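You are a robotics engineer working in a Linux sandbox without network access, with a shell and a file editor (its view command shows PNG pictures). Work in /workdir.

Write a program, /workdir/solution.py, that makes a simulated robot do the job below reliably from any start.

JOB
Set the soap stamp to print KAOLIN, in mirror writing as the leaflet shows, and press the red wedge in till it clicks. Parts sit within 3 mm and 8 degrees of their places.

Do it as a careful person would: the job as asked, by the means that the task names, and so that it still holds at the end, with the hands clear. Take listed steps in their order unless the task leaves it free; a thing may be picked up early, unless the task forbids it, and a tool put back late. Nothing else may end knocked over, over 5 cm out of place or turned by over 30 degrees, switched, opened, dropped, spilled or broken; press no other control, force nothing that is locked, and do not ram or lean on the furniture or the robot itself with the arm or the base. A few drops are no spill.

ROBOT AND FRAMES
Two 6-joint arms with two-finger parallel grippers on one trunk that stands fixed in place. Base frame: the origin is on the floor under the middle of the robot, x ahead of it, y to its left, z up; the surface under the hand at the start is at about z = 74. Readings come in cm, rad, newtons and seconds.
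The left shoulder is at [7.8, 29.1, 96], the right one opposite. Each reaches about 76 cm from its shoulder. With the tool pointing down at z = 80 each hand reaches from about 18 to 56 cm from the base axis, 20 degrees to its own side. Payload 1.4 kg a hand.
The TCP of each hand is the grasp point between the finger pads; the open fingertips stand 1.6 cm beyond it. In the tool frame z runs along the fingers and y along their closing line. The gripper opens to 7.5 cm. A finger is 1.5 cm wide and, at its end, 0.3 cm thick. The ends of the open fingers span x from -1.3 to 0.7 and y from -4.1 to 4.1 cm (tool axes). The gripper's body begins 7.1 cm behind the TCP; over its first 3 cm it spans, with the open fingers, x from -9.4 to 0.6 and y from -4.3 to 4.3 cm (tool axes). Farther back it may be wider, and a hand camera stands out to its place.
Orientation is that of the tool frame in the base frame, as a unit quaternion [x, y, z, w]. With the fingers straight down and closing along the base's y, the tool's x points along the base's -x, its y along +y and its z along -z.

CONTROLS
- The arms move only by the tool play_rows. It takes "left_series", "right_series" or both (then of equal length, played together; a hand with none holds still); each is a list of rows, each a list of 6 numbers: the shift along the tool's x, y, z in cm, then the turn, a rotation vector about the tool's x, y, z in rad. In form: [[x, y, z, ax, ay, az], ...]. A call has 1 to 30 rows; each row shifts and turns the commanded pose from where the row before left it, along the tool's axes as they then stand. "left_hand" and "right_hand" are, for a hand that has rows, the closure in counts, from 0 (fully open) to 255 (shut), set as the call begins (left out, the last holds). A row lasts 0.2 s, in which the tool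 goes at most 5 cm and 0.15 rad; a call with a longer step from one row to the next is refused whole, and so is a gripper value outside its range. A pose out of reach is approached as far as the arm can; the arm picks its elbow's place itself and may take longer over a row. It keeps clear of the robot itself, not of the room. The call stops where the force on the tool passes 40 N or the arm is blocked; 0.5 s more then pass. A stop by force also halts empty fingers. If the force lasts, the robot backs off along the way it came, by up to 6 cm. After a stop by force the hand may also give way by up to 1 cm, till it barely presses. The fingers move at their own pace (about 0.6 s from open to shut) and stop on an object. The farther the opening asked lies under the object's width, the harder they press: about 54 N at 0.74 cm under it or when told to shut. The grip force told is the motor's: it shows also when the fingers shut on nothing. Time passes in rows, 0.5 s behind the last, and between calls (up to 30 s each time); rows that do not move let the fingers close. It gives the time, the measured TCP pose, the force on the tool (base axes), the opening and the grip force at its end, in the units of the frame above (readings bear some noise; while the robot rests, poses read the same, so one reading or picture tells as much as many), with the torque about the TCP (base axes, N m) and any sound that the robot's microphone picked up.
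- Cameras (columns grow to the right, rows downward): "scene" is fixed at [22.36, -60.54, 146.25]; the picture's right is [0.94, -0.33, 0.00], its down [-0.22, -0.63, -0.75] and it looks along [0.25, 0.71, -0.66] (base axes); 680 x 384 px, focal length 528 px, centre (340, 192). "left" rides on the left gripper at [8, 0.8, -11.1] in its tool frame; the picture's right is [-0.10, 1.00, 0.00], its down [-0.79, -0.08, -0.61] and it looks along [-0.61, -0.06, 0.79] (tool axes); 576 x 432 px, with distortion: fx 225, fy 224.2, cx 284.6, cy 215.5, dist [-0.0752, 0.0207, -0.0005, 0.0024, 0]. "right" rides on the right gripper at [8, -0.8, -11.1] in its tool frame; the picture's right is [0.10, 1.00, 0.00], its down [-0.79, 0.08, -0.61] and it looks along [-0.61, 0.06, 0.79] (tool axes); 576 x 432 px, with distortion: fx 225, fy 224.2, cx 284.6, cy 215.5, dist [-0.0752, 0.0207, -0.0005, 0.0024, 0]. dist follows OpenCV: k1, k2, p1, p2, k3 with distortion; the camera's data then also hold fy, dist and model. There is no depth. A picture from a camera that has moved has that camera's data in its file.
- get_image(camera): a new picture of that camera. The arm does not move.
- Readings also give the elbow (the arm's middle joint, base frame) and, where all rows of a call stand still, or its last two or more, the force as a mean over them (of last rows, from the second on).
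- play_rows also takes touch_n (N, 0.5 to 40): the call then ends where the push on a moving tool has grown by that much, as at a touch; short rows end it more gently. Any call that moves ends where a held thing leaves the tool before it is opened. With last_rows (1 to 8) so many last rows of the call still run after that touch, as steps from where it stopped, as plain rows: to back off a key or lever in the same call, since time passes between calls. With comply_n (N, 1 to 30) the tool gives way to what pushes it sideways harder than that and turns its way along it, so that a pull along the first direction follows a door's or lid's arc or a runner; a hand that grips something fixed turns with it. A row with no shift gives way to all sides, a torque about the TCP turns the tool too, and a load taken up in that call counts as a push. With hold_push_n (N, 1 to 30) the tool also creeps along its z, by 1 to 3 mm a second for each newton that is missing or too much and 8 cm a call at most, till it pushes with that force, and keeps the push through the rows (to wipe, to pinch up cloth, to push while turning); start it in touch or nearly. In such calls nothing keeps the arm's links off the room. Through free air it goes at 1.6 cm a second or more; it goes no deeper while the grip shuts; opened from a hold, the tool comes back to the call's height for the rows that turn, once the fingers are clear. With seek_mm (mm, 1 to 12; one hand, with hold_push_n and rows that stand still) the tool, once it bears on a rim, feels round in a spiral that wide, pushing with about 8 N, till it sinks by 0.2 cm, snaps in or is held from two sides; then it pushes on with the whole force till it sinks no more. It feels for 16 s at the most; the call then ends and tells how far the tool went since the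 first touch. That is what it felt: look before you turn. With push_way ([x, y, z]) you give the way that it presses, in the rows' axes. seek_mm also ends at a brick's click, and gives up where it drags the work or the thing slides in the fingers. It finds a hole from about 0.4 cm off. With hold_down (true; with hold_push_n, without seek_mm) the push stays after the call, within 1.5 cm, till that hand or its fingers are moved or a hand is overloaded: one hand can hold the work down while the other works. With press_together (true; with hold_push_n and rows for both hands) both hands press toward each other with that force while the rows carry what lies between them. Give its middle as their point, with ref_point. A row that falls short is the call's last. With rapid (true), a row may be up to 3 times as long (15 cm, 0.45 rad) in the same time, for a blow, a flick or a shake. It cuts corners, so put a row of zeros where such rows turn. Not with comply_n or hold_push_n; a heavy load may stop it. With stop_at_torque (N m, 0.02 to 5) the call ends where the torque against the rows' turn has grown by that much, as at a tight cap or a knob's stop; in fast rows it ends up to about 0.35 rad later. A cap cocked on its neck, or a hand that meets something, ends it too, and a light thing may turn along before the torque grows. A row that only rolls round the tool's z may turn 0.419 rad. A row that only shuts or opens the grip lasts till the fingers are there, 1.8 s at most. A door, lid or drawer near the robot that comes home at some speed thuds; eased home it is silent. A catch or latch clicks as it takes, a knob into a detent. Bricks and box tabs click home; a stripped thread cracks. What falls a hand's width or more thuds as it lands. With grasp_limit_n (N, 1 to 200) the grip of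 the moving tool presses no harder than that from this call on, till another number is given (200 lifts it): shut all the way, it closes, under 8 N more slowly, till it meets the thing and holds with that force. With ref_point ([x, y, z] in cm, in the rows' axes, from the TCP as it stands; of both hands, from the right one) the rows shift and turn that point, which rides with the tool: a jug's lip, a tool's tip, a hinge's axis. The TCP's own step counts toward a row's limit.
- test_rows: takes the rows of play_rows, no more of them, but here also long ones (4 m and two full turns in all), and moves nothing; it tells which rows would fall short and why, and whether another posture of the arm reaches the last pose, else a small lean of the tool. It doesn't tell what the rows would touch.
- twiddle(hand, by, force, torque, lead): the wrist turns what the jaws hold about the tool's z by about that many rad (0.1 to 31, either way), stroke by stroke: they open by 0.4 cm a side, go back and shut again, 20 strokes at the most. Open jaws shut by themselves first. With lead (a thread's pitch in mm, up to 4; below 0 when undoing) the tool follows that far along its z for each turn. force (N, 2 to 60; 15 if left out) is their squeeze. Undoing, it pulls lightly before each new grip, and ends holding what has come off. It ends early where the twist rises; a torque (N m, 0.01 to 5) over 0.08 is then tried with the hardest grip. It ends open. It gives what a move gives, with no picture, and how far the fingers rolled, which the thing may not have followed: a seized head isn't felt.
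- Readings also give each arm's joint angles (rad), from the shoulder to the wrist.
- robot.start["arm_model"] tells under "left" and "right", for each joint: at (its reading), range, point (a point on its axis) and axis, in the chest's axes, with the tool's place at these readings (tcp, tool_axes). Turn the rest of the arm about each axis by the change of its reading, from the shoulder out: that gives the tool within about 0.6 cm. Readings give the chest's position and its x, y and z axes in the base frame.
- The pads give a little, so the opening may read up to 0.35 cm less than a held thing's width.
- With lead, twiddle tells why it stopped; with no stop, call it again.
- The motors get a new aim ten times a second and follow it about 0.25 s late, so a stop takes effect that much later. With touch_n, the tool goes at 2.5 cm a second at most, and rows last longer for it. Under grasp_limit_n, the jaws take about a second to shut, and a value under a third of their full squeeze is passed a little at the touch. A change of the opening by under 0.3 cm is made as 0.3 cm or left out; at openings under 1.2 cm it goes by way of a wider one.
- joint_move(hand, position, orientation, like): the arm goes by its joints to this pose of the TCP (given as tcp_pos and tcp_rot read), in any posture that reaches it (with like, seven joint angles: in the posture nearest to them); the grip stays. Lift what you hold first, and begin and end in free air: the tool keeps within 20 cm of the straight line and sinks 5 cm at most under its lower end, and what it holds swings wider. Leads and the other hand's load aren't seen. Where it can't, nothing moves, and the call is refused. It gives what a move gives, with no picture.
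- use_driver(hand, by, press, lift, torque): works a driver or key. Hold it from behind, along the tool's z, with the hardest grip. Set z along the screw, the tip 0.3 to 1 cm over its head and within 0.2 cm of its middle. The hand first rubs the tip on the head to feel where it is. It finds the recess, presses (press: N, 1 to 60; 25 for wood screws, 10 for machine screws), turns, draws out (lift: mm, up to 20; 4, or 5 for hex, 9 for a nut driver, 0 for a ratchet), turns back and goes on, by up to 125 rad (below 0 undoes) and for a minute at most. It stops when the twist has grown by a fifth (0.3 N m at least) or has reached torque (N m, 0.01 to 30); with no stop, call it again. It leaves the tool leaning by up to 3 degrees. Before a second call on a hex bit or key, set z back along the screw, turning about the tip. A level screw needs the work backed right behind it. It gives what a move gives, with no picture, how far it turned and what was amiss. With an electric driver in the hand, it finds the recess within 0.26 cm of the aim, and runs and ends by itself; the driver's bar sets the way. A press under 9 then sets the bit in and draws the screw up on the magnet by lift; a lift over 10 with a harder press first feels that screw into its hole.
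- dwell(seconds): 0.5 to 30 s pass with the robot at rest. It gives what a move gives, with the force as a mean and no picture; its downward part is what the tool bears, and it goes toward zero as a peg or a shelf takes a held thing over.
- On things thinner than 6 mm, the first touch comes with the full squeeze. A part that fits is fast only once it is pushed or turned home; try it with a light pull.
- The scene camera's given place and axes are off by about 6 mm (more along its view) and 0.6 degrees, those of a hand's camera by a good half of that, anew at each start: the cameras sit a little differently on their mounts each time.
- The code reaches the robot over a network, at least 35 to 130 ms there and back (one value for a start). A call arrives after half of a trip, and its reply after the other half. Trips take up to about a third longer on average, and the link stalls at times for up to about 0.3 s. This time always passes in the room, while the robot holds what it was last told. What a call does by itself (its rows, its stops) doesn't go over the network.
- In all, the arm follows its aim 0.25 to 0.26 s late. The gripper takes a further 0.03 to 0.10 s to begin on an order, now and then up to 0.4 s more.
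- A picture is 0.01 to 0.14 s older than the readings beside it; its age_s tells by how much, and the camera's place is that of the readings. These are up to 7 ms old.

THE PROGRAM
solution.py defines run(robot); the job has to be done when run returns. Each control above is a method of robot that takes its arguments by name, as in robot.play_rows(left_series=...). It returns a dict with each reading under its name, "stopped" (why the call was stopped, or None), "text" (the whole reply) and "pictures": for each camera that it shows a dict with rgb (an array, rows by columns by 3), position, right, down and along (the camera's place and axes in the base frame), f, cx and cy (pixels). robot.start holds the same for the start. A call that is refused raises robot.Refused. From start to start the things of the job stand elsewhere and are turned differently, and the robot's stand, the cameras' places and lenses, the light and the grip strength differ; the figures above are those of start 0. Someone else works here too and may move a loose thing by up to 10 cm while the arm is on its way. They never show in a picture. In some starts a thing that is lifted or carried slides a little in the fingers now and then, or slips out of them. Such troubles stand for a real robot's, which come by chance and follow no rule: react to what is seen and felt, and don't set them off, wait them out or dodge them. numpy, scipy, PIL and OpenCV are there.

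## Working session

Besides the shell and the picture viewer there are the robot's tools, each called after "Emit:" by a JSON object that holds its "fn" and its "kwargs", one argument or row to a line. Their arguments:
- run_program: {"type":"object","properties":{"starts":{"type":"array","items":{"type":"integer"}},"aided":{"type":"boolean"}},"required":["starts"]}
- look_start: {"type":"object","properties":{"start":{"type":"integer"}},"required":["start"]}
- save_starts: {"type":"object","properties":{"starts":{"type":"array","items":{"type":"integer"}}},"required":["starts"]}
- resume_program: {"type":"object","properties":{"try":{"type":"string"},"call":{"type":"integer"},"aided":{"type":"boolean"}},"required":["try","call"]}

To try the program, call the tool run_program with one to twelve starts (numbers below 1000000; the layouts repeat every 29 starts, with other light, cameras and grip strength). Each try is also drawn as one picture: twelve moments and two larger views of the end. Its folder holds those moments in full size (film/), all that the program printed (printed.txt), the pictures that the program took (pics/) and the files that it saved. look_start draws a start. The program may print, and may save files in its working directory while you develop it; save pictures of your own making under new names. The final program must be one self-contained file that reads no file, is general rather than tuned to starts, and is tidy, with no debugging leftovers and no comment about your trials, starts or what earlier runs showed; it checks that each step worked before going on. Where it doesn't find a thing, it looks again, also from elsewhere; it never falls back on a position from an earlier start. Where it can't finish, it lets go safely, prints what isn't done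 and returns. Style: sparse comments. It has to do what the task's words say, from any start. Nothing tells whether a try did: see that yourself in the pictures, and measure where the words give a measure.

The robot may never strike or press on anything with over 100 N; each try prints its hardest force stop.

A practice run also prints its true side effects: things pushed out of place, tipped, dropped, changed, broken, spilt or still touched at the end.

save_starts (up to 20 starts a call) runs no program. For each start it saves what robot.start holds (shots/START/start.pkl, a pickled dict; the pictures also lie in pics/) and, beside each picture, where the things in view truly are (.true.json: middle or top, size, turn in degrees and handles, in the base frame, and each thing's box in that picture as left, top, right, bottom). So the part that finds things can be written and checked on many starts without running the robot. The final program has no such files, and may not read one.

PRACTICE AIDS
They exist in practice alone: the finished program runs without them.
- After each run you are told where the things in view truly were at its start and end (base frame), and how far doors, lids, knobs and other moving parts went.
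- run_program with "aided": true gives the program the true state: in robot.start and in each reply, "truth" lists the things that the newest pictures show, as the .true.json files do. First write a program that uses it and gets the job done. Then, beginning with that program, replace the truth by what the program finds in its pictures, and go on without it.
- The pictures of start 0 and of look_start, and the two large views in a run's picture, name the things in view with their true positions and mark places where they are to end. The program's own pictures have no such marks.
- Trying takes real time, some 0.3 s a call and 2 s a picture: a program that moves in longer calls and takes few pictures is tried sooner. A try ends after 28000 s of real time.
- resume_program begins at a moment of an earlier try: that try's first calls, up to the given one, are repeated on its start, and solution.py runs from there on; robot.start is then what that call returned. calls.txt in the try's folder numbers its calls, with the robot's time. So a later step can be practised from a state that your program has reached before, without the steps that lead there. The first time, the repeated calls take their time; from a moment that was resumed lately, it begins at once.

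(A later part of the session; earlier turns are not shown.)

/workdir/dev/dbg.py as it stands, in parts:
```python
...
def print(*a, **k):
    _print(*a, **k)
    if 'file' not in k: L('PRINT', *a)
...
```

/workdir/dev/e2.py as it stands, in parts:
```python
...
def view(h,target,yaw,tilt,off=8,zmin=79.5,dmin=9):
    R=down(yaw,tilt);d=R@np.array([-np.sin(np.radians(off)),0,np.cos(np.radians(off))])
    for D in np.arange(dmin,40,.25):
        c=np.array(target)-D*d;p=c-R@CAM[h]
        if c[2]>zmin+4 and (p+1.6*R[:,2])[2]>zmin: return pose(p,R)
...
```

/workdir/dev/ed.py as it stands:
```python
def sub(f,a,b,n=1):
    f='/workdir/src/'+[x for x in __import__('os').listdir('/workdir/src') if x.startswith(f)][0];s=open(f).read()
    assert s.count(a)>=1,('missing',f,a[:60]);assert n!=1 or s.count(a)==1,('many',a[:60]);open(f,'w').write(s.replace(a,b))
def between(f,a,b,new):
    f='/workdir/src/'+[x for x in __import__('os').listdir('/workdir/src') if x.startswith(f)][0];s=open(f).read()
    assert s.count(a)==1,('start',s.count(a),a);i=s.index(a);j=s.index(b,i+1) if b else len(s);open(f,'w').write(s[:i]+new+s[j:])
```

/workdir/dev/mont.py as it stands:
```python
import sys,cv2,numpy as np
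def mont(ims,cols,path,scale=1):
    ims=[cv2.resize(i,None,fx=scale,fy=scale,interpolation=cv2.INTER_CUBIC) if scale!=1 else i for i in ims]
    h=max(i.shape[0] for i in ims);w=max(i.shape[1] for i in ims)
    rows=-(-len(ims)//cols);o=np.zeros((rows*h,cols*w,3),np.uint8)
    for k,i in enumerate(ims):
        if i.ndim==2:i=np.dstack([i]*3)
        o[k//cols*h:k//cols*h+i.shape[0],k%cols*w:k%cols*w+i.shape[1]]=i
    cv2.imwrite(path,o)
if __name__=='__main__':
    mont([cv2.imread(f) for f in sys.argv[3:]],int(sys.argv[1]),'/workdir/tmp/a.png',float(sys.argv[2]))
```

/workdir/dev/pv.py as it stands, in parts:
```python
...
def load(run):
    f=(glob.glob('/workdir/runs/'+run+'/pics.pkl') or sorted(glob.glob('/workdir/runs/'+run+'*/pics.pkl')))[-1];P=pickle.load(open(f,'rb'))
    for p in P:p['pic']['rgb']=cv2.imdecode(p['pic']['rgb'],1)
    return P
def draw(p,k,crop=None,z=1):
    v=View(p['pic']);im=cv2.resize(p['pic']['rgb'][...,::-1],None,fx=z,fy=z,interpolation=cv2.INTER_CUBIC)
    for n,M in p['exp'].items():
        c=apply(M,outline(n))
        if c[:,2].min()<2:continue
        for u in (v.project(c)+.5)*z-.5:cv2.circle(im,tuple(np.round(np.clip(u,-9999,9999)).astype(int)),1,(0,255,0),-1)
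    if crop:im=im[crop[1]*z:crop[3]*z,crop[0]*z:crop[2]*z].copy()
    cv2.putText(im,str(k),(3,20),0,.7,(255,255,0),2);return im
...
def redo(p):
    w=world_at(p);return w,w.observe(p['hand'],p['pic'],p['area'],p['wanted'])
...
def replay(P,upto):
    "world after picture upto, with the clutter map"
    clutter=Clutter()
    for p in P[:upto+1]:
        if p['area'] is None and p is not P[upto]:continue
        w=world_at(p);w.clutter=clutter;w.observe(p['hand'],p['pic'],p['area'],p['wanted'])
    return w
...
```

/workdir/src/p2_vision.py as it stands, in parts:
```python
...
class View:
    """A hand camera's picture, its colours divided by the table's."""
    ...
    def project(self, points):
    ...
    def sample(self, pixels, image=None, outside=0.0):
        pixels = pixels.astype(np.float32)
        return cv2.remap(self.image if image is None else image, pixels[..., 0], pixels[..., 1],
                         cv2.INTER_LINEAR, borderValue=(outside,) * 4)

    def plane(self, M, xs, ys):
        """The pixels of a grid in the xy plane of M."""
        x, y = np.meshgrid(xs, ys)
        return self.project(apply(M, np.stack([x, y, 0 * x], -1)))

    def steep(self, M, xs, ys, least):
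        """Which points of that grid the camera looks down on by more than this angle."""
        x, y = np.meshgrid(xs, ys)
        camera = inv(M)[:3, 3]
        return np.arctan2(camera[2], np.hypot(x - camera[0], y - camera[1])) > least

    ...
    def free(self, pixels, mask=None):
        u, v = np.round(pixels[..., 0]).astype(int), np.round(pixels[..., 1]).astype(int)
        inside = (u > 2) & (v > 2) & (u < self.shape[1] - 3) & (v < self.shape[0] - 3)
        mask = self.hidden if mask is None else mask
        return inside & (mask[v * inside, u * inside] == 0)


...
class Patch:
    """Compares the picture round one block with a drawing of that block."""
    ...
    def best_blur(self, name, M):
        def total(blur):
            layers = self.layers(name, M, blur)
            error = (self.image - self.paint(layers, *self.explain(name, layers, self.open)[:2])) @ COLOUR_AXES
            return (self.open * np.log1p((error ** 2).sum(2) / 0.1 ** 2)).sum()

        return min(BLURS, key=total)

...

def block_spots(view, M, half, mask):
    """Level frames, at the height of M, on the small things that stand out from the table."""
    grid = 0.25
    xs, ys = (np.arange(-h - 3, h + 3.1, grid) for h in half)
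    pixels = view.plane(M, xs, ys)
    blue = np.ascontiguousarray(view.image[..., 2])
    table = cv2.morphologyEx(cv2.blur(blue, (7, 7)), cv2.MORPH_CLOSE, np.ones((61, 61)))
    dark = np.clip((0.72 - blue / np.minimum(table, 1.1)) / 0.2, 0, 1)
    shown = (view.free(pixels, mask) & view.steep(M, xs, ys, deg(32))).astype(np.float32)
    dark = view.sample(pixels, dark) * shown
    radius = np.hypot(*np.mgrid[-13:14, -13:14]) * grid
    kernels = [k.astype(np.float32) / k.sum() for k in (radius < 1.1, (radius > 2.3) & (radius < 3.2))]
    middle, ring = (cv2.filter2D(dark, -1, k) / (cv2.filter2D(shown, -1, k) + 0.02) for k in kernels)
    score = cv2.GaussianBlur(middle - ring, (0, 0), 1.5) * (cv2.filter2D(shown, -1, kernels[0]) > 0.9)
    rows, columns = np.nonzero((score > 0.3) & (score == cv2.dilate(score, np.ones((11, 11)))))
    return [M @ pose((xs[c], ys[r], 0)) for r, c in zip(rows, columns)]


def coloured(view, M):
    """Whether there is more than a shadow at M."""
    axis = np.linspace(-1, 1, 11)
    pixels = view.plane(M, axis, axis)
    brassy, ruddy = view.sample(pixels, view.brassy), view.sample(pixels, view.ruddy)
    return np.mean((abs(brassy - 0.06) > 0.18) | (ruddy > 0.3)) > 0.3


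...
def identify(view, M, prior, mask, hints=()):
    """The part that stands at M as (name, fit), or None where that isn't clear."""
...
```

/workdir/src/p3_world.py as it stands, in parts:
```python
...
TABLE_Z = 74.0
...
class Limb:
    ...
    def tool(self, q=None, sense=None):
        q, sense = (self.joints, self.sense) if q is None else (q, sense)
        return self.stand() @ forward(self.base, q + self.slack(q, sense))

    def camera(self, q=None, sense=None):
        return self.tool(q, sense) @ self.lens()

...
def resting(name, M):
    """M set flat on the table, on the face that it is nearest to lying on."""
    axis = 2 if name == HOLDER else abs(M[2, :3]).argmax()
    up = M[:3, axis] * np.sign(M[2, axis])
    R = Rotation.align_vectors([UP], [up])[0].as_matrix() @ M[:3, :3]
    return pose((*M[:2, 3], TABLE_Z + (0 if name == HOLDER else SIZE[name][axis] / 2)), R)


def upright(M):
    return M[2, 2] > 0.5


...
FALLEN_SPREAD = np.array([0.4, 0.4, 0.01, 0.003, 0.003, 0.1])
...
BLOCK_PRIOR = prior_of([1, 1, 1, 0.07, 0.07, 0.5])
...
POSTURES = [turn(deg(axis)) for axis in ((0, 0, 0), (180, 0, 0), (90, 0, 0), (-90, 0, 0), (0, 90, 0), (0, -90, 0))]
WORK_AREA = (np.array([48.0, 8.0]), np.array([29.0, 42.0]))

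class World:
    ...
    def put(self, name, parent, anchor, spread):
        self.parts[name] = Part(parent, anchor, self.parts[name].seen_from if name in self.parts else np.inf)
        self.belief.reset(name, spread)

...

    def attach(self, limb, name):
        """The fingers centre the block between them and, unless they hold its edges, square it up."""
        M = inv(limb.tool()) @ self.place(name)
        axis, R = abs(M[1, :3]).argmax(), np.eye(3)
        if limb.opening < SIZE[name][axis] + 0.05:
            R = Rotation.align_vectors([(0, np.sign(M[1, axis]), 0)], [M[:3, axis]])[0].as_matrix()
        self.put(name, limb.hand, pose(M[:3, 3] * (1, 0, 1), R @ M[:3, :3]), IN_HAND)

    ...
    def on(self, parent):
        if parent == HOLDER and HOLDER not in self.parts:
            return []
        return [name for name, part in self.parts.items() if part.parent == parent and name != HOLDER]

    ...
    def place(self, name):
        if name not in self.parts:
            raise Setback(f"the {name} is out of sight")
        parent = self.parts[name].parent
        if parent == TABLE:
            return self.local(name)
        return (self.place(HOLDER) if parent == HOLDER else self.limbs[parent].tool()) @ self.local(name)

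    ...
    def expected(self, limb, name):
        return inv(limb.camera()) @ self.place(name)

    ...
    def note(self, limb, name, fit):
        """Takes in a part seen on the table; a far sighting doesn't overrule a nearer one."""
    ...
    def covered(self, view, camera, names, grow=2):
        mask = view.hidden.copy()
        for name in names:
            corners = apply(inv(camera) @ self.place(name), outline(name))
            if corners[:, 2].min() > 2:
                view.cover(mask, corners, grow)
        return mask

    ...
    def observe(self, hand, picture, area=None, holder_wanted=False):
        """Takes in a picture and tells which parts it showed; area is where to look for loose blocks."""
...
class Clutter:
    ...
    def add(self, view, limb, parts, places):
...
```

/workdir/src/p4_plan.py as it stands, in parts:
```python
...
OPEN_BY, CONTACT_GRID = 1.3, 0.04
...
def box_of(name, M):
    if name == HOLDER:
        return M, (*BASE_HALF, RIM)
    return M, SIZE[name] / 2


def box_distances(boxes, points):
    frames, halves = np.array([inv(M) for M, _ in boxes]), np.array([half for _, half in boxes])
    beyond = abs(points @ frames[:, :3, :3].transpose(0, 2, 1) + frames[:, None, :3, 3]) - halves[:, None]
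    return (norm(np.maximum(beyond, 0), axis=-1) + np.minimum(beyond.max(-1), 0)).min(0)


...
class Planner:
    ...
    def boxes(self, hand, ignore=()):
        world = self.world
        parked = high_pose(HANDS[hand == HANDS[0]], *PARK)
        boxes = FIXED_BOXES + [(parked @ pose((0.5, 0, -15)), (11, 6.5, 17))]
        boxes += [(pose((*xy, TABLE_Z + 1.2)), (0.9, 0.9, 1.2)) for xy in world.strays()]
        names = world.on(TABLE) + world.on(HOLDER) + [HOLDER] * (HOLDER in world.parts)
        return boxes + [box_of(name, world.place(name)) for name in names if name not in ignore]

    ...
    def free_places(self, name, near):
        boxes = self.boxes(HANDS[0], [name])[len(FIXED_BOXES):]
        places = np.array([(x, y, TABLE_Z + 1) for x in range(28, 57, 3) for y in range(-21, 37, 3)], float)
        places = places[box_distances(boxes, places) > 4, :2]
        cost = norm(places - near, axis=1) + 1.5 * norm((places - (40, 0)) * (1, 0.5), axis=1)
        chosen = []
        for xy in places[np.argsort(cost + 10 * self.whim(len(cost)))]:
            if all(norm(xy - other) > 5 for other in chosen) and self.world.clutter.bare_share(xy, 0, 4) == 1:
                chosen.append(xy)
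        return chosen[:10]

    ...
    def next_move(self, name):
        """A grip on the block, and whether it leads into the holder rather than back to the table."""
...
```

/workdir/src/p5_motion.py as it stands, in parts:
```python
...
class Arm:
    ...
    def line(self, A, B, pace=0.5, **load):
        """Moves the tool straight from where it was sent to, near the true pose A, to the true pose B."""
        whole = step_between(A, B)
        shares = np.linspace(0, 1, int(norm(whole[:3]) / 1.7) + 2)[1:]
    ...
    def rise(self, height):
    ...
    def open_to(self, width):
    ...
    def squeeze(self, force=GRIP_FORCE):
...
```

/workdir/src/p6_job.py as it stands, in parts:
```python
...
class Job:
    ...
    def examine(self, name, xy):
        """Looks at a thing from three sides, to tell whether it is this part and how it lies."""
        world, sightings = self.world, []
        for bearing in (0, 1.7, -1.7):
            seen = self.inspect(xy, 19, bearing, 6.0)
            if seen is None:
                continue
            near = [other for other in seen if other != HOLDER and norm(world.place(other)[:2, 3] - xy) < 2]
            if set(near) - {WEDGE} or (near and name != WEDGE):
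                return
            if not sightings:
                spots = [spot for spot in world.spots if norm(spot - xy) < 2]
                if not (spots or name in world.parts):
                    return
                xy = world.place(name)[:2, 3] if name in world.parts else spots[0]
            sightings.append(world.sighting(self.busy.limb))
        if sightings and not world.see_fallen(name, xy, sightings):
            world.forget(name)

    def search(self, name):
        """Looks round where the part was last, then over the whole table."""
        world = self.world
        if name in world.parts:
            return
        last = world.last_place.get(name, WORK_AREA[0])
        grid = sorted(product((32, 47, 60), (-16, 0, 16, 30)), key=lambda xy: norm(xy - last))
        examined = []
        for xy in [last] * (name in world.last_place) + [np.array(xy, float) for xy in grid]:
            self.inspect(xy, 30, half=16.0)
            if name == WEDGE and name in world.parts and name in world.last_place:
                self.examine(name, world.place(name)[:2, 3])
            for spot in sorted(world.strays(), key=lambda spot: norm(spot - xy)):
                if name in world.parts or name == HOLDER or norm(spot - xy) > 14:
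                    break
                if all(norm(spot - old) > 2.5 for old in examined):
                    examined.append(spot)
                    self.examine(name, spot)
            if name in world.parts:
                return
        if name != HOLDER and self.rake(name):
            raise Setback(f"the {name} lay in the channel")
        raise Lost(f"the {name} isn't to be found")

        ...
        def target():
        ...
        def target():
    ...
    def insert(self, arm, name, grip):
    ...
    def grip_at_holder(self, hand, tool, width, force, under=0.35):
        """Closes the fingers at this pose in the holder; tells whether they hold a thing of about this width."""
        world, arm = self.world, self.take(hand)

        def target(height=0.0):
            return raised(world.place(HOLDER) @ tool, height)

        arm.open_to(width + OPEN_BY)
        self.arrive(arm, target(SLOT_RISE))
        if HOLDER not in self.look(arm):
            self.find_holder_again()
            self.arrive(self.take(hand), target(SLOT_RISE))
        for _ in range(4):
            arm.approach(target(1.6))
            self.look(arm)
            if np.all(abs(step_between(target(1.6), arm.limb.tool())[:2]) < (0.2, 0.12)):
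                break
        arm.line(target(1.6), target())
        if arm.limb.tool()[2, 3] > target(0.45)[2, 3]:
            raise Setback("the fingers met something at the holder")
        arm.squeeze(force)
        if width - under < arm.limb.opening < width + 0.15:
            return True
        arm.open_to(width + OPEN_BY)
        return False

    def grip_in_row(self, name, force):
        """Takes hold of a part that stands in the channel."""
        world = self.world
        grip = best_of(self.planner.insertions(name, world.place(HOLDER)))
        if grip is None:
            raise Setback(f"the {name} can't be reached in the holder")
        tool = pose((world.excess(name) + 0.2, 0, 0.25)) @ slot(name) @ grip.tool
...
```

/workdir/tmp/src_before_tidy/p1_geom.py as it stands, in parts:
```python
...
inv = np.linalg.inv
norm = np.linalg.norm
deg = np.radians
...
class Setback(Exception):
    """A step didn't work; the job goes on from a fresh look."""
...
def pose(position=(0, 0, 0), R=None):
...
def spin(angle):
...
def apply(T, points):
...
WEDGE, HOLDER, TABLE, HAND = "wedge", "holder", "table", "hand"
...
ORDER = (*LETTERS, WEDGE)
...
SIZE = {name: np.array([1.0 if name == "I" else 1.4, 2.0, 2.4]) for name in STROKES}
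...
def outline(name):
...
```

View /workdir/runs/051_start122/film.png

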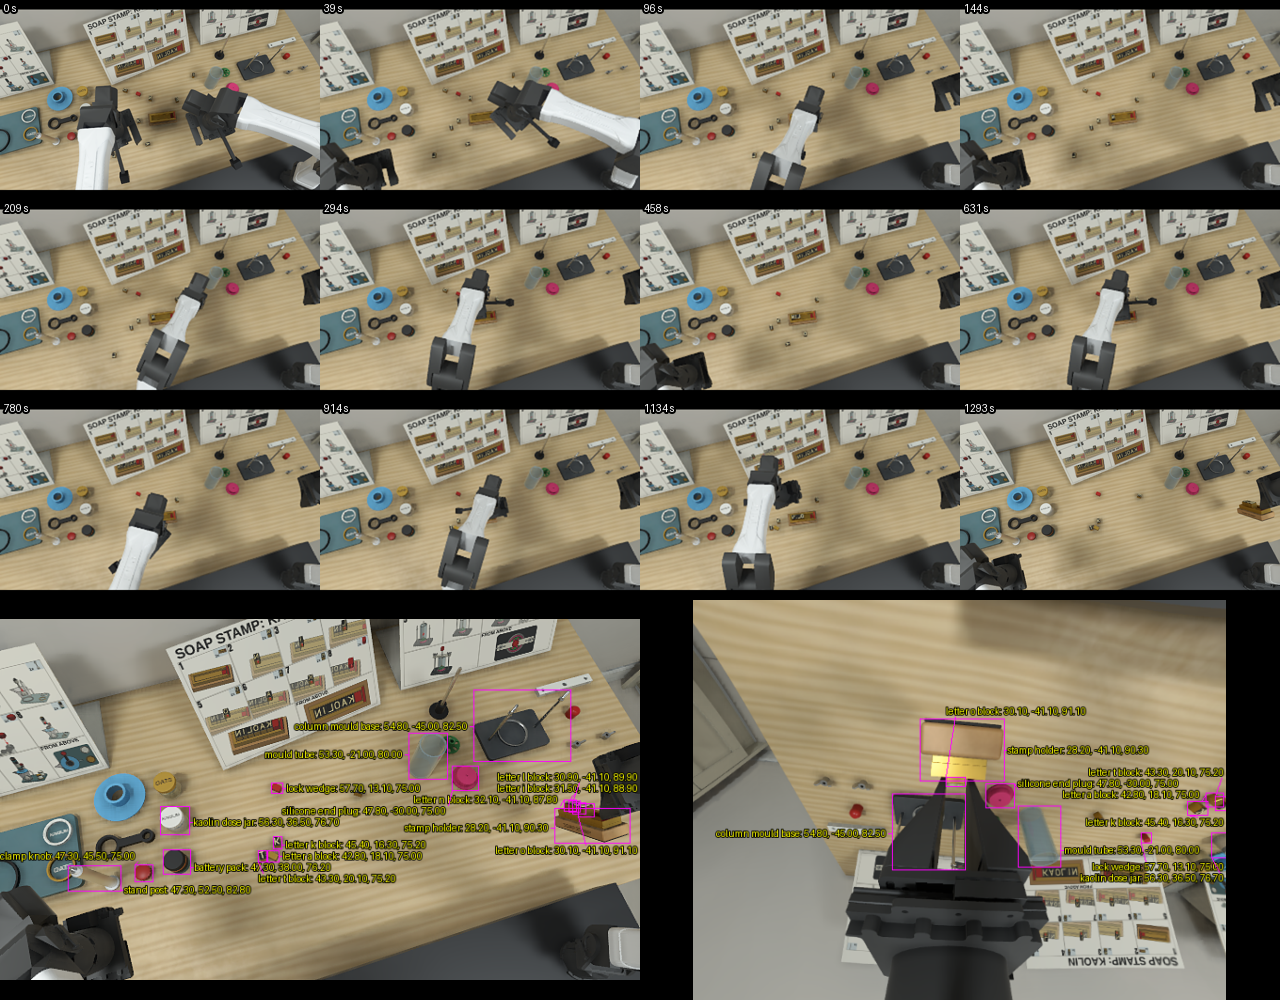

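```bash
cd /workdir && sed -n 263,345p runs/051_start122/log.txt | cut -c1-150; sed -n 452,470p runs/051_start122/log.txt | cut -c1-150; cat dev/pv.py
```

```text
  714 PLAN A call 299 straight left tilt -0 merit 6.2 at [33.68 14.51] q [-0.45  0.61  1.93  0.62 -0.01 -0.3 ]
  729   approach [ 0.06 -0.1  -0.09] bias [ 1 -7 -7  9 -6 -3]
  729   pic 73 l Ah h:0.00 A:0.05! 
  729 PRINT Setback: the A has moved
  729 PLAN A call 304 stage [40. 15.] up 1.0>1.0 left tilt 20 merit 14.0 at [41.82 14.69] q [-0.36  0.65  1.85  0.53  0.32  1.28]
  740   approach [-0.02  0.13 -0.05] bias [ -1  -5 -12  12  -4  -5]
  740   pic 74 l KTh h:0.27 
  740   track A True 
  745   approach [-0.05 -0.11  0.19] bias [ 1 -4 -8  6 -3 -3]
  745   pic 75 l   
  745   track A True 
  750   approach [-0.04 -0.18  0.02] bias [ 3 -4 -9  8 -5  0]
  750   pic 76 l   
  750   track A True 
  752   line [ 0.  0. -2.] err [-0.08 -0.    0.08] F [0.6, -0.8, 2.2]
  754   squeeze 1.33 21.8
  757   TEXT 315 play_rows ['stopped in row 12 (left hand): the held thing left the tool; the commanded pose is now the measured one']
  757 PRINT Setback: the left arm stopped: stopped in row 12 (left hand): the held thing left the tool; the commanded pose is now the measured one
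  761  inspect [41.1  14.26] (30,)
  768   approach [-0.08 -0.   -0.02] bias [  2   2 -18  15  -9   1]
  768   pic 77 l Kh h:0.10 
  768  inspect [47. 16.] (30,)
  777   approach [-0.04  0.13 -0.01] bias [  1   2 -17  11  -6   1]
  777   pic 78 l KTh h:0.01 
  777  inspect [32. 16.] (30,)
  783   approach [ 0.1  -0.09 -0.02] bias [  1  -2 -13  12  -7   2]
  783   pic 79 l KTh h:0.04 
  783  inspect [47.  0.] (30,)
  791   approach [0.08 0.04 0.06] bias [ -1 -10   3   0  -9  -2]
  791   pic 80 l EKhw h:0.00 
  791  inspect [47. 30.] (30,)
  799   approach [-0.26  0.05 -0.01] bias [-2 -2 -9  4 -9 -1]
  799   pic 81 l KTh h:0.00 
  799  inspect [32.  0.] (30,)
  807   approach [ 0.21 -0.04 -0.02] bias [-3 -5 -4  6 -6 -4]
  807   pic 82 l h h:0.00 
  807  inspect [32. 30.] (30,)
  815   approach [-0.02  0.01 -0.15] bias [-5 -8 -6  8 -9 -5]
  815   pic 83 l KTh h:0.00 
  815  inspect [60. 16.] (30,)
  824   approach [-0.18 -0.02  0.32] bias [ -4   1 -12   7  -8  -3]
  824   pic 84 l hw h:0.02 
  824  inspect [60.  0.] (30,)
  830   approach [ 0.   -0.14  0.1 ] bias [-2  0 -6  2 -6  0]
  830   pic 85 l Ehw h:0.04 
  830  inspect [60. 30.] (30,)
  838   approach [ 0.03 -0.01  0.02] bias [-1 -2 -2 -1 -6 -1]
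  838   pic 86 l h h:0.00 
  838  inspect [66.75 36.25] (19, 0, 6.0)
  838  inspect [66.75 36.25] (19, 1.7, 6.0)
  838  inspect [66.75 36.25] (19, -1.7, 6.0)
  838  inspect [ 47. -16.] (30,)
  846   approach [-0.01  0.01 -0.19] bias [-1 -3 -7  5 -5 -1]
  846   pic 87 l E  
  846  inspect [ 45.   -26.25] (19, 0, 6.0)
  859   approach [-0.58  0.46 -0.44] bias [-19 -20   3 -19  11 -18]
  859   pic 88 r   
  859  inspect [ 32. -16.] (30,)
  868   approach [0.33 0.13 0.02] bias [-17 -23   8 -13  14  -8]
  868   pic 89 r   
  868  inspect [ 60. -16.] (30,)
  876   approach [0.13 0.05 0.18] bias [-16 -24  16 -16  17 -11]
  876   pic 90 r   
  891   approach [-0.04 -0.14  0.18] bias [ 1  0 -5  3 -5  1]
  891   pic 91 l h h:0.13 
  894   approach [-0.05 -0.   -0.07] bias [ 1  0 -7  5 -6  1]
  894   pic 92 l h h:0.09 
  896   line [ 0.   0.  -1.6] err [-0.    0.02 -0.05] F [0.4, -0.7, 0.1]
  897   squeeze 3.64 17.9
  901   line [0. 0. 3.] err [-0.03  0.12  0.19] F [-0.9, 0.8, -0.2]
  906   approach [-0.08 -0.02  0.01] bias [  2   2 -11   8  -6   1]
  906   pic 93 l h h:0.12 
  909   approach [-0.03 -0.   -0.22] bias [  2   1 -14  12  -5   2]
  909   pic 94 l h h:0.04 
  911   line [ 0.   0.  -1.6] err [0.15 0.   0.07] F [-0.7, 0.0, 0.3]
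  914   squeeze 0.0 2.8
  920 PRINT Setback: the A isn't to be found
  922   line [0. 0. 3.] err [0.38 0.01 0.58] F [-0.5, 0.4, -1.2]
  922  inspect [41.1  14.26] (30,)
  928   approach [ 0.03  0.01 -0.04] bias [  1   1 -15  14  -7   1]
  928   pic 95 l Kh h:0.17 
  928  inspect [47. 16.] (30,)
  939   approach [-0.1  -0.04 -0.11] bias [  1  -2 -14  11 -10  -1]
 1239   approach [ 0.05  0.34 -0.04] bias [-14 -40  21  -8   7  -9]
 1239   pic 129 r   
 1249   approach [0.14 0.02 0.37] bias [-11 -37  27 -12  12 -11]
 1249   pic 130 r h h:0.07 
 1253   approach [-0.1   0.05  0.02] bias [-13 -36  25 -11  10 -15]
 1253   pic 131 r h h:0.10 
 1255   line [ 0.   0.  -1.6] err [-0.03  0.2   0.06] F [1.2, -0.2, 1.0]
 1258   squeeze 0.11 0.1
 1266   line [0. 0. 3.] err [-0.11  0.06  0.03] F [-0.1, -0.1, -1.9]
 1271   approach [0.06 0.03 0.05] bias [-12 -36  26 -11  11 -13]
 1271   pic 132 r h h:0.07 
 1275   approach [-0.05 -0.01  0.02] bias [-12 -36  26 -12  12 -14]
 1275   pic 133 r h h:0.11 
 1276   line [ 0.   0.  -1.6] err [-0.18 -0.02 -0.01] F [0.9, 0.0, 1.6]
 1279   squeeze 0.0 0.1
 1285 PRINT Setback: the A isn't to be found
 1287   line [0. 0. 3.] err [-0.31 -0.21 -1.28] F [0.9, 1.0, -5.3]
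 1293 PRINT Not done: the wedge and the letters A, K aren't set.
 1293 PRINT calls 517 pics 134 time 1292.7 cpu 90
from lib import *
def load(run):
    f=(glob.glob('/workdir/runs/'+run+'/pics.pkl') or sorted(glob.glob('/workdir/runs/'+run+'*/pics.pkl')))[-1];P=pickle.load(open(f,'rb'))
    for p in P:p['pic']['rgb']=cv2.imdecode(p['pic']['rgb'],1)
    return P
def draw(p,k,crop=None,z=1):
    v=View(p['pic']);im=cv2.resize(p['pic']['rgb'][...,::-1],None,fx=z,fy=z,interpolation=cv2.INTER_CUBIC)
    for n,M in p['exp'].items():
        c=apply(M,outline(n))
        if c[:,2].min()<2:continue
        for u in (v.project(c)+.5)*z-.5:cv2.circle(im,tuple(np.round(np.clip(u,-9999,9999)).astype(int)),1,(0,255,0),-1)
    if crop:im=im[crop[1]*z:crop[3]*z,crop[0]*z:crop[2]*z].copy()
    cv2.putText(im,str(k),(3,20),0,.7,(255,255,0),2);return im
_ST=pickle.load(open('/workdir/shots/0/start.pkl','rb'))
def world_at(p):
    w=World(_ST);s=p['snap'];b=w.belief;b.mean,b.covariance,b.index=s['mean'].copy(),s['cov'].copy(),dict(s['index'])
    w.parts={n:Part(**d) for n,d in s['parts'].items()}
    for h,d in s['limbs'].items():vars(w.limbs[h]).update(d)
    w.spots,w.last_place=list(s['spots']),dict(s['last']);return w
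def loud(least=0):
    up=Belief.update
    def upd(s,keys,residual,noise,*a,**k):
        i=np.concatenate([s.index[key] for key in keys]);mean=s.mean[i]
        def at(x):s.mean[i]=x;return residual()
        H,r=jacobian(at,mean),at(mean);S=H@s.covariance[np.ix_(i,i)]@H.T+noise;c=r@np.linalg.solve(S,r)
        if c>least:print('   ',[k for k in keys if isinstance(k,str)],'chi %.0f'%c,r,'sd',np.sqrt(np.diag(S)))
        return up(s,keys,residual,noise,*a,**k)
    Belief.update=upd
def redo(p):
    w=world_at(p);return w,w.observe(p['hand'],p['pic'],p['area'],p['wanted'])
if __name__=='__main__':
    P=load(sys.argv[1]);ks=eval(sys.argv[2]);full=len(sys.argv)>3
    mont([draw(P[k],k) if full else draw(P[k],k,(185,90,385,270),2) for k in ks],min(len(ks),3 if full else 4),'tmp/a.png',.8)
def replay(P,upto):
    "world after picture upto, with the clutter map"
    clutter=Clutter()
    for p in P[:upto+1]:
        if p['area'] is None and p is not P[upto]:continue
        w=world_at(p);w.clutter=clutter;w.observe(p['hand'],p['pic'],p['area'],p['wanted'])
    return w
def cmap(w,z=4):
    c=w.clutter;c.distance(np.zeros((1,3)));h=(c.distances==0).sum(-1)
    im=cv2.applyColorMap(np.clip(h*12,0,255).astype(np.uint8),cv2.COLORMAP_JET)[::-1,::-1];im=cv2.resize(im,None,fx=z,fy=z,interpolation=0)
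    px=lambda xy:(int((c.SHAPE[1]-1-(xy[1]-c.ORIGIN[1])+.5)*z),int((c.SHAPE[0]-1-(xy[0]-c.ORIGIN[0])+.5)*z))
    for n in w.on(TABLE):cv2.putText(im,n[0],(px(w.place(n)[:2,3])[0]-4,px(w.place(n)[:2,3])[1]+4),0,.4,(255,255,255),1)
    if HOLDER in w.parts:cv2.polylines(im,[np.array([px(p) for p in apply(w.place(HOLDER),outline(HOLDER)[:4])])],True,(255,255,255))
    for s in w.strays():cv2.circle(im,px(s),4,(255,0,255),1)
    return im[:,60:-40]
```

```bash
cd /workdir && cat dev/lib.py; cat > tmp/v.py <<'EOF'
import sys; sys.path.insert(0,'dev')
from pv import *
P=load('051_start122')
ims=[]
for k in (77,78,79,80,81,83):
    p=P[k];v=View(p['pic']);u=v.project(apply(inv(p['camera']),(43.5,18.1,75))).astype(int)
    im=draw(p,k,(max(u[0]-40,0),max(u[1]-40,0),max(u[0]-40,0)+80,max(u[1]-40,0)+80),4);ims.append(im)
mont(ims,3,'tmp/a.png',1)
EOF
python3 tmp/v.py; grep -n -B12 -A3 "blocked\|open freely" runs/051_start121/log.txt | cut -c1-170 | sed -n 1,60p
```

```text
import glob,pickle,sys,time,json
sys.path.insert(0,'/workdir/dev')
from mont import mont
for _f in sorted(glob.glob('/workdir/src/p*.py')): exec(compile(open(_f).read(),_f,'exec'))
np.set_printoptions(precision=3,suppress=True,linewidth=170)
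def short(n): return 'wedge' if 'wedge' in n else 'holder' if n=='stamp holder' else n.split()[1].upper() if n.startswith('letter') else None
def truth_poses(tr):
    o={}
    for t in tr or []:
        n=short(t['name'])
        if n:o[n]=pose([*t['centre'][:2],74 if n=='holder' else 74+SIZE[n][2]/2])@spin(deg(t['yaw']))
    return o
def show(im): return np.clip(im*np.array([185,155,110.]),0,255).astype(np.uint8)[...,::-1]
def pics(pat):
    for f in sorted(glob.glob('/workdir/runs/'+pat+'/log.pkl')):
        for i,l in enumerate(pickle.load(open(f,'rb'))['pics']):
            if l['cam']!='scene': l['run']=f.split('/')[-2];l['i']=i;yield l
def tcp(st,h): return pose(st[h+'_tcp_pos'],Rotation.from_quat(st[h+'_tcp_rot']).as_matrix())
def starts():
    for k in range(29): yield k,pickle.load(open(f'/workdir/shots/{k}/start.pkl','rb'))
def mask_hand(v,T,w):
    M=inv(v.read_pose)@T
    for s in(-1,1):
        for p in finger_pieces(w,s): v.cover(v.hidden,apply(M,p),4)
    v.hidden[int(v.centre[1])+45:,90:490]=1
329-  872   seated K False [0.02 0.  ] 
330-  876   approach [-0.01  0.12  0.  ] bias [  5  12 -31  13  -8   0]
331-  876   pic 88 l hw w:0.06 h:0.02  grip [-0.    0.    1.38] rel [0.17 0.08 1.5 ] [ 0.  0. -0.] 
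332-  876   seated K False [0.02 0.  ] 
333-  878   line [-0.   0.  -1.4] err [-0.03 -0.01 -0.02] F [-0.1, -0.8, 0.9]
334-  881   line [0. 0. 5.] err [-0.07  0.14 -0.06] F [-0.2, 0.1, -1.3]
335-  887   approach [0.04 0.56 0.13] bias [ -1  14 -33  14  -9   0]
336-  887   pic 89 l h h:0.00 
337-  890   approach [ 0.    0.21 -0.02] bias [ -3  14 -33  13  -9   0]
338-  890   pic 90 l h h:0.03 
339-  892   line [ 0.   0.  -1.6] err [-0.19  0.26 -0.42] F [1.5, 0.1, 3.9]
340-  893   squeeze 1.9 53.0
341:  904   TEXT 397 play_rows ['stops so far: 1', 'stopped in row 3 (left hand): the arm was blocked (hand on something outside); the commanded pose is now the measured 
342:  904 PRINT Setback: the left arm stopped: stopped in row 3 (left hand): the arm was blocked (hand on something outside); the commanded pose is now the measured one
343-  904   TEXT 398 play_rows ['stops so far: 1']
344-  906   TEXT 399 play_rows ['stops so far: 1']
345-  907   TEXT 400 play_rows ['stops so far: 1']
--
354-  918   approach [-0.03 -0.05  0.01] bias [ -3   5 -17   5  -4  -2]
355-  918   pic 92 l h h:0.10 
356-  920   TEXT 409 play_rows ['stops so far: 1']
357-  920   line [ 0.   0.  -1.6] err [ 0.04 -0.04  0.03] F [0.3, -0.3, 0.0]
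358-  921   TEXT 410 play_rows ['stops so far: 1']
359-  921   squeeze 1.89 53.0
360-  922   TEXT 411 play_rows ['stops so far: 1']
361-  923   TEXT 412 play_rows ['stops so far: 1']
362-  924   TEXT 413 play_rows ['stops so far: 1']
363-  926   TEXT 414 play_rows ['heard: snap', 'stops so far: 1']
364-  927   TEXT 415 play_rows ['stops so far: 1']
365-  930   TEXT 416 play_rows ["left hand out of reach, approached as far as the arm can: row 1 (row 1: the arm can't take that pose from this posture; short by 0.0 cm a
366:  930 PRINT Setback: the left hand didn't open freely
367-  931   TEXT 417 play_rows ['stops so far: 1']
368-  932   TEXT 418 play_rows ['stops so far: 1']
369-  933   TEXT 419 play_rows ['stops so far: 1']
```

View /workdir/tmp/a.png

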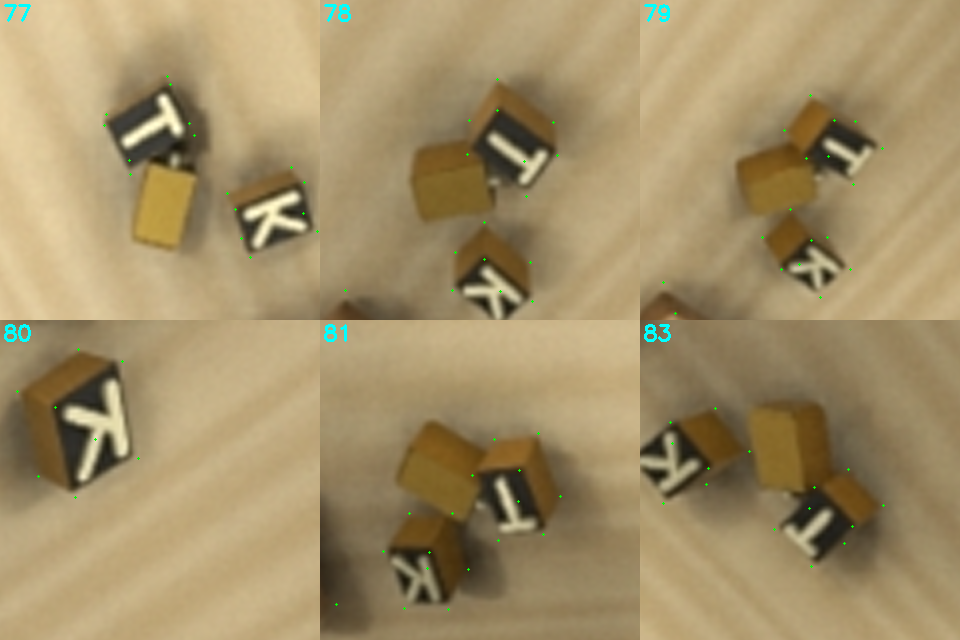

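```bash
cd /workdir && grep -n "def see_blocks" -A42 src/p3_world.py && cat > tmp/v.py <<'EOF'
import sys; sys.path.insert(0,'dev')
from pv import *
P=load('051_start122')
def bs(view, M, half, mask, least):
    grid = 0.25
    xs, ys = (np.arange(-h - 3, h + 3.1, grid) for h in half)
    pixels = view.plane(M, xs, ys)
    blue = np.ascontiguousarray(view.image[..., 2])
    table = cv2.morphologyEx(cv2.blur(blue, (7, 7)), cv2.MORPH_CLOSE, np.ones((61, 61)))
    dark = np.clip((0.72 - blue / np.minimum(table, 1.1)) / 0.2, 0, 1)
    shown = (view.free(pixels, mask) & view.steep(M, xs, ys, deg(32))).astype(np.float32)
    dark = view.sample(pixels, dark) * shown
    radius = np.hypot(*np.mgrid[-13:14, -13:14]) * grid
    kernels = [k.astype(np.float32) / k.sum() for k in (radius < 1.1, (radius > 2.3) & (radius < 3.2))]
    middle, ring = (cv2.filter2D(dark, -1, k) / (cv2.filter2D(shown, -1, k) + 0.02) for k in kernels)
    score = cv2.GaussianBlur(middle - ring, (0, 0), 1.5) * (cv2.filter2D(shown, -1, kernels[0]) > least)
    rows, columns = np.nonzero((score > 0.3) & (score == cv2.dilate(score, np.ones((11, 11)))))
    return [(M @ pose((xs[c], ys[r], 0)),score[r,c]) for r, c in zip(rows, columns)]
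def left(view,M,half,mask):
    grid=0.15
    xs, ys = (np.arange(-h, h, grid) for h in half)
    pixels = view.plane(M, xs, ys)
    brassy, ruddy = view.sample(pixels, view.brassy), view.sample(pixels, view.ruddy)
    alike=((abs(brassy - 0.06) > 0.18) | (ruddy > 0.3)) & view.free(pixels,mask) & view.steep(M,xs,ys,deg(32))
    alike=cv2.morphologyEx(cv2.morphologyEx(alike.astype(np.uint8),cv2.MORPH_CLOSE,np.ones((3,3))),cv2.MORPH_OPEN,np.ones((5,5)))
    _,_,stats,mid=cv2.connectedComponentsWithStats(alike)
    return [(M@pose((xs[0]+x*grid,ys[0]+y*grid,0)),a*grid**2) for (x,y),a in zip(mid[1:],stats[1:,4])]
for k in (77,78,79,80,81,83,95,96,97):
    w,seen=redo(P[k]);limb=w.limbs[P[k]['hand']];v=w.view;cam=limb.camera()
    m=w.covered(v,cam,[HOLDER]+w.on(HOLDER)+w.on(TABLE),1)
    lv=inv(cam)@pose((44,17,75.2))
    print(k,seen,[((cam@M)[:2,3].round(1),round(float(s),2)) for M,s in bs(v,lv,(5,5),m,.8)],'|',[((cam@M)[:2,3].round(1),round(float(s),2)) for M,s in left(v,lv,(8,8),m)])
EOF
python3 tmp/v.py | sed 's/array//g'
```

```text
451:    def see_blocks(self, view, limb, middle, half):
452-        mask = self.covered(view, limb.camera(), [HOLDER] * (HOLDER in self.parts) + self.on(HOLDER))
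453-        camera = limb.camera()
454-
455-        def level(xy):
456-            return inv(camera) @ pose((*xy, TABLE_Z + 1.2))
457-
458-        def plain(xy):
459-            """Whether a block there would show well."""
460-            pixels = view.project(apply(level(xy), outline(WEDGE)))
461-            away = camera[:3, 3] - (*xy, TABLE_Z + 1.2)
462-            return (norm(away) < 46 and away[2] > np.sin(deg(36)) * norm(away) and view.free(pixels, mask).all()
463-                    and np.all(abs(xy - middle) < half))
464-
465-        spots = [(camera @ M)[:2, 3] for M in block_spots(view, level(middle), half, mask)]
466-        due = [self.place(name)[:2, 3] for name in self.on(TABLE)]
467-        due = [xy for xy in due if plain(xy) and all(norm(xy - spot) > 1.5 for spot in spots)]
468-        self.spots = [xy for xy in self.spots if not plain(xy) and all(norm(xy - spot) > 2 for spot in spots)]
469-        seen = set()
470-        for xy in filter(plain, spots + due):
471-            near = [name for name in self.on(TABLE) if norm(self.place(name)[:2, 3] - xy) < 1.5]
472-            if not all(upright(self.place(name)) for name in near):
473-                continue
474-            found = identify(view, level(xy), BLOCK_PRIOR, mask, [(name, self.expected(limb, name)) for name in near])
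475-            if found and found[0] not in seen and self.note(limb, *found):
476-                seen.add(found[0])
477-                if len(limb.blurs) < 30:
478-                    name, fit = found
479-                    limb.blurs.append(Patch(view, name, fit.pose, 7, mask).best_blur(name, fit.pose))
480-        known = [self.place(name)[:2, 3] for name in self.on(TABLE)]
481-        spots = [xy for xy in spots if HOLDER in self.parts and coloured(view, level(xy))]
482-        self.spots = [xy for xy in self.spots + spots if all(norm(xy - other) > 2 for other in known)]
483-        return seen
484-
485-    def observe(self, hand, picture, area=None, holder_wanted=False):
486-        """Takes in a picture and tells which parts it showed; area is where to look for loose blocks."""
487-        limb = self.limbs[hand]
488-        view = View(picture, np.median(limb.blurs))
489-        limb.begin_look(view)
490-        if limb.opening > FULL_OPENING - 0.3 and limb.finger_fits < 4:
491-            limb.see_fingers(view)
492-        limb.hide_hand(view)
493-        seen = {name for name in self.on(hand) if self.see_held(view, limb, name)}
77 {'K', 'holder'} [(([43.5, 17.5]), 0.79)] | [(([42.9, 17.1]), 2.88)]
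78 {'K', 'holder', 'T'} [(([43. , 17.2]), 0.84)] | [(([42.9, 17.1]), 3.58)]
79 {'K', 'holder', 'T'} [(([43. , 17.3]), 0.91)] | [(([42.9, 17.2]), 4.3)]
80 {'E', 'K', 'holder', 'wedge'} [] | []
81 {'K', 'holder', 'T'} [(([46.2, 12.5]), 0.45), (([43. , 17.2]), 0.84)] | [(([42.8, 17.1]), 4.16)]
83 {'K', 'holder', 'T'} [(([44.8, 12.3]), 0.42), (([43. , 17.3]), 0.86)] | [(([42.9, 17.2]), 4.91)]
95 {'K', 'holder'} [(([43.5, 17.5]), 0.8)] | [(([42.9, 17.1]), 2.79)]
96 {'K', 'holder', 'T'} [(([42.7, 17.2]), 0.88)] | [(([42.9, 17.1]), 4.54)]
97 {'K', 'holder'} [(([43. , 17.3]), 0.79)] | [(([42.9, 16.9]), 3.67)]
```

```bash
cd /workdir && cat > tmp/e.py <<'EOF'
import sys; sys.path.insert(0,'/workdir/dev')
from ed import *
sub('p2','def block_spots(view, M, half, mask):','def block_spots(view, M, half, mask, least_shown):')
sub('p2','(cv2.filter2D(shown, -1, kernels[0]) > 0.9)','(cv2.filter2D(shown, -1, kernels[0]) > least_shown)')
between('p3','    def see_blocks(self','    def observe(self','''    def see_block(self, view, limb, xy, mask, seen):
        """Adds the block that stands at xy to those seen, if it can be named."""
        near = [name for name in self.on(TABLE) if norm(self.place(name)[:2, 3] - xy) < 1.5]
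        if not all(upright(self.place(name)) for name in near):
            return
        hints = [(name, self.expected(limb, name)) for name in near]
        found = identify(view, inv(limb.camera()) @ standing_at(xy), BLOCK_PRIOR, mask, hints)
        if found and found[0] not in seen and self.note(limb, *found):
            name, fit = found
            seen.add(name)
            if len(limb.blurs) < 30:
                limb.blurs.append(Patch(view, name, fit.pose, 7, mask).best_blur(name, fit.pose))

    def see_blocks(self, view, limb, middle, half):
        camera, stamp = limb.camera(), [HOLDER] * (HOLDER in self.parts) + self.on(HOLDER)
        mask, seen = self.covered(view, camera, stamp), set()

        def plain(xy):
            """Whether a block there would show well."""
            pixels = view.project(apply(inv(camera) @ standing_at(xy), outline(WEDGE)))
            away = (camera - standing_at(xy))[:3, 3]
            return (norm(away) < 46 and away[2] > np.sin(deg(36)) * norm(away) and view.free(pixels, mask).all()
                    and np.all(abs(xy - middle) < half))

        def spots_outside(*masking):
            return [(camera @ M)[:2, 3] for M in block_spots(view, inv(camera) @ standing_at(middle), half, *masking)]

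        def known():
            return [self.place(name)[:2, 3] for name in self.on(TABLE)]

        spots = spots_outside(mask, 0.9)
        self.spots = [xy for xy in self.spots if not plain(xy) and gap_to(spots, xy) > 2]
        for xy in filter(plain, spots + [xy for xy in known() if gap_to(spots, xy) > 1.5]):
            self.see_block(view, limb, xy, mask, seen)
        spots = [xy for xy in spots if gap_to(known(), xy) > 2]
        # A lost block may lie right against another.
        if self.any_lost():
            for xy in filter(plain, spots_outside(self.covered(view, camera, stamp + self.on(TABLE), 1), 0.8)):
                if TOUCHING < gap_to(known(), xy) < 3.5:
                    self.see_block(view, limb, xy, mask, seen)
                    spots = [spot for spot in spots if norm(spot - xy) > 2] + [xy]
        self.spots += [xy for xy in spots if HOLDER in self.parts and coloured(view, inv(camera) @ standing_at(xy))]
        self.spots = [xy for xy in self.spots if gap_to(known(), xy) > (TOUCHING if self.any_lost() else 2)]
        return seen

''')
sub('p3','''def upright(M):''','''def standing_at(xy):
    """A level frame at the middle of a block that stands there."""
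    return pose((*xy, TABLE_Z + 1.2))


def gap_to(places, xy):
    return min((norm(place - xy) for place in places), default=np.inf)


def upright(M):''')
sub('p3','''    def attach(self, limb, name):''','''    def any_lost(self):
        return any(name not in self.parts for name in self.last_place if name in ORDER)

    def attach(self, limb, name):''')
sub('p3','''WORK_AREA = (np''','''TOUCHING = 1.1
WORK_AREA = (np''')
sub('p4','(pose((*xy, TABLE_Z + 1.2)), (0.9, 0.9, 1.2))','(standing_at(xy), (0.9, 0.9, 1.2))')
sub('p4','if all(norm(xy - other) > 5 for other in chosen) and','if gap_to(chosen, xy) > 5 and')
sub('p6','if all(norm(spot - old) > 2.5 for old in examined):','if gap_to(examined, spot) > 2.5:')
sub('p6','norm(world.place(other)[:2, 3] - xy) < 2]','norm(world.place(other)[:2, 3] - xy) < TOUCHING]')
sub('p6','''            if set(near) - {WEDGE} or (near and name != WEDGE):
                return
''','''            if set(near) - {WEDGE} or (name != WEDGE and (near or name in seen)):
                return
''')
sub('p6','''        arm.line(target(1.6), target())
        if arm.limb.tool()[2, 3] > target(0.45)[2, 3]:
            raise Setback("the fingers met something at the holder")
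        arm.squeeze(force)
        if width - under < arm.limb.opening < width + 0.15:
            return True
        arm.open_to(width + OPEN_BY)
        return False
''','''        arm.line(target(1.6), target())
        over = (arm.limb.tool() - target())[2, 3]
        if over > 0.45:
            raise Setback("the fingers met something at the holder")
        if over < -0.15:
            arm.rise(-over)
        arm.squeeze(force)
        if width - under < arm.limb.opening < width + 0.15:
            return True
        # Shut fingers may have sunk into the channel, and would take the holder along if they opened there.
        if arm.limb.opening > 0.3:
            arm.open_to(arm.limb.opening + 0.5)
        arm.rise(2)
        return False
''')
EOF
python3 tmp/e.py && cat > tmp/v.py <<'EOF'
import sys; sys.path.insert(0,'dev')
from pv import *
P=load('051_start122')
for k in (77,78,79,80,81,83,95,96,97):
    w,seen=redo(P[k]);print(k,seen,[s.round(1).tolist() for s in w.spots if norm(s-(44,17))<9])
w=replay(P,78);pl=Planner(w);rng=np.random.default_rng(0)
print({n:w.place(n)[:2,3] for n in w.on(TABLE)})
w.spots=[]
def pts(n,M):
    g=np.array(list(product(np.linspace(-1,1,7),repeat=3)))*SIZE[n]/2
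    return apply(M,g)
for i in range(36):
    po=i%6;other='T'
    c=w.place(other)[:2,3];a=rng.uniform(0,7);yaw=rng.uniform(0,7);gap=rng.uniform(0,.5)
    for d in np.arange(1,4,.05):
        M=resting('A',pose((*(c+d*np.array([np.cos(a),np.sin(a)])),0))@spin(yaw)@pose(R=POSTURES[po]))
        if box_distances([box_of(other,w.place(other))],pts('A',M)).min()>gap:break
    if box_distances([box_of('K',w.place('K'))],pts('A',M)).min()<0:continue
    w.put('A',TABLE,M,FALLEN_SPREAD);t=time.time()
    g,st=pl.next_move('A')
    print(po,'gap %.1f d %.1f'%(gap,d),'NONE' if g is None else '%.1f w %.1f'%(g.merit,g.width),'%.0fs'%(time.time()-t),end=' | ')
EOF
python3 tmp/v.py
```

```text
77 {'K', 'holder'} [[43.4, 17.5]]
78 {'K', 'T', 'holder'} [[43.0, 17.5]]
79 {'K', 'T', 'holder'} [[43.0, 17.3]]
80 {'K', 'E', 'wedge', 'holder'} []
81 {'K', 'T', 'holder'} [[43.0, 17.2]]
83 {'K', 'T', 'holder'} [[43.0, 17.2]]
95 {'K', 'holder'} [[43.4, 17.3]]
96 {'K', 'T', 'holder'} [[43.0, 17.2]]
97 {'K', 'holder'} [[43.0, 17.3]]
{'K': array([45.616, 15.442]), 'T': array([43.614, 19.232]), 'E': array([49.842, -3.829]), 'wedge': array([57.859, 12.114])}
0 gap 0.0 d 1.8 12.2 w 2.3 1s | 1 gap 0.5 d 2.7 10.8 w 2.2 3s | 2 gap 0.3 d 2.4 7.4 w 2.0 1s | 3 gap 0.0 d 2.4 9.8 w 2.0 1s | 4 gap 0.4 d 2.9 NONE 0s | 5 gap 0.3 d 2.2 9.0 w 2.4 0s | 0 gap 0.0 d 2.2 13.3 w 2.4 0s | 1 gap 0.3 d 2.3 10.8 w 2.4 2s | 2 gap 0.5 d 2.8 10.0 w 1.4 1s | 3 gap 0.3 d 3.0 10.5 w 1.4 1s | 0 gap 0.5 d 2.3 6.7 w 2.0 0s | 1 gap 0.2 d 2.4 4.4 w 1.4 0s | 2 gap 0.2 d 2.7 10.2 w 1.4 1s | 3 gap 0.3 d 2.6 4.1 w 1.4 0s | 4 gap 0.4 d 2.9 8.9 w 2.4 0s | 5 gap 0.0 d 2.0 9.0 w 2.4 0s | 0 gap 0.2 d 2.6 13.8 w 1.4 0s | 1 gap 0.0 d 2.2 10.2 w 2.4 2s | 2 gap 0.0 d 2.4 10.6 w 1.4 1s | 3 gap 0.3 d 2.9 4.3 w 1.4 0s | 4 gap 0.2 d 2.3 8.8 w 2.4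 0s | 5 gap 0.5 d 3.1 8.8 w 2.0 0s | 0 gap 0.2 d 2.3 6.4 w 2.0 0s | 1 gap 0.5 d 2.8 4.3 w 1.4 0s | 2 gap 0.4 d 2.3 10.7 w 2.4 1s | 3 gap 0.4 d 2.4 10.6 w 2.4 0s | 4 gap 0.4 d 2.9 8.0 w 2.9 1s | 5 gap 0.4 d 3.1 9.0 w 2.0 0s | 0 gap 0.0 d 2.0 7.2 w 2.0 0s | 1 gap 0.5 d 2.7 8.8 w 1.9 2s | 2 gap 0.4 d 2.8 10.6 w 2.4 1s | 3 gap 0.1 d 2.4 NONE 0s | 4 gap 0.1 d 2.7 8.8 w 2.4 0s | 5 gap 0.5 d 3.3 8.5 w 2.4 1s | 
```

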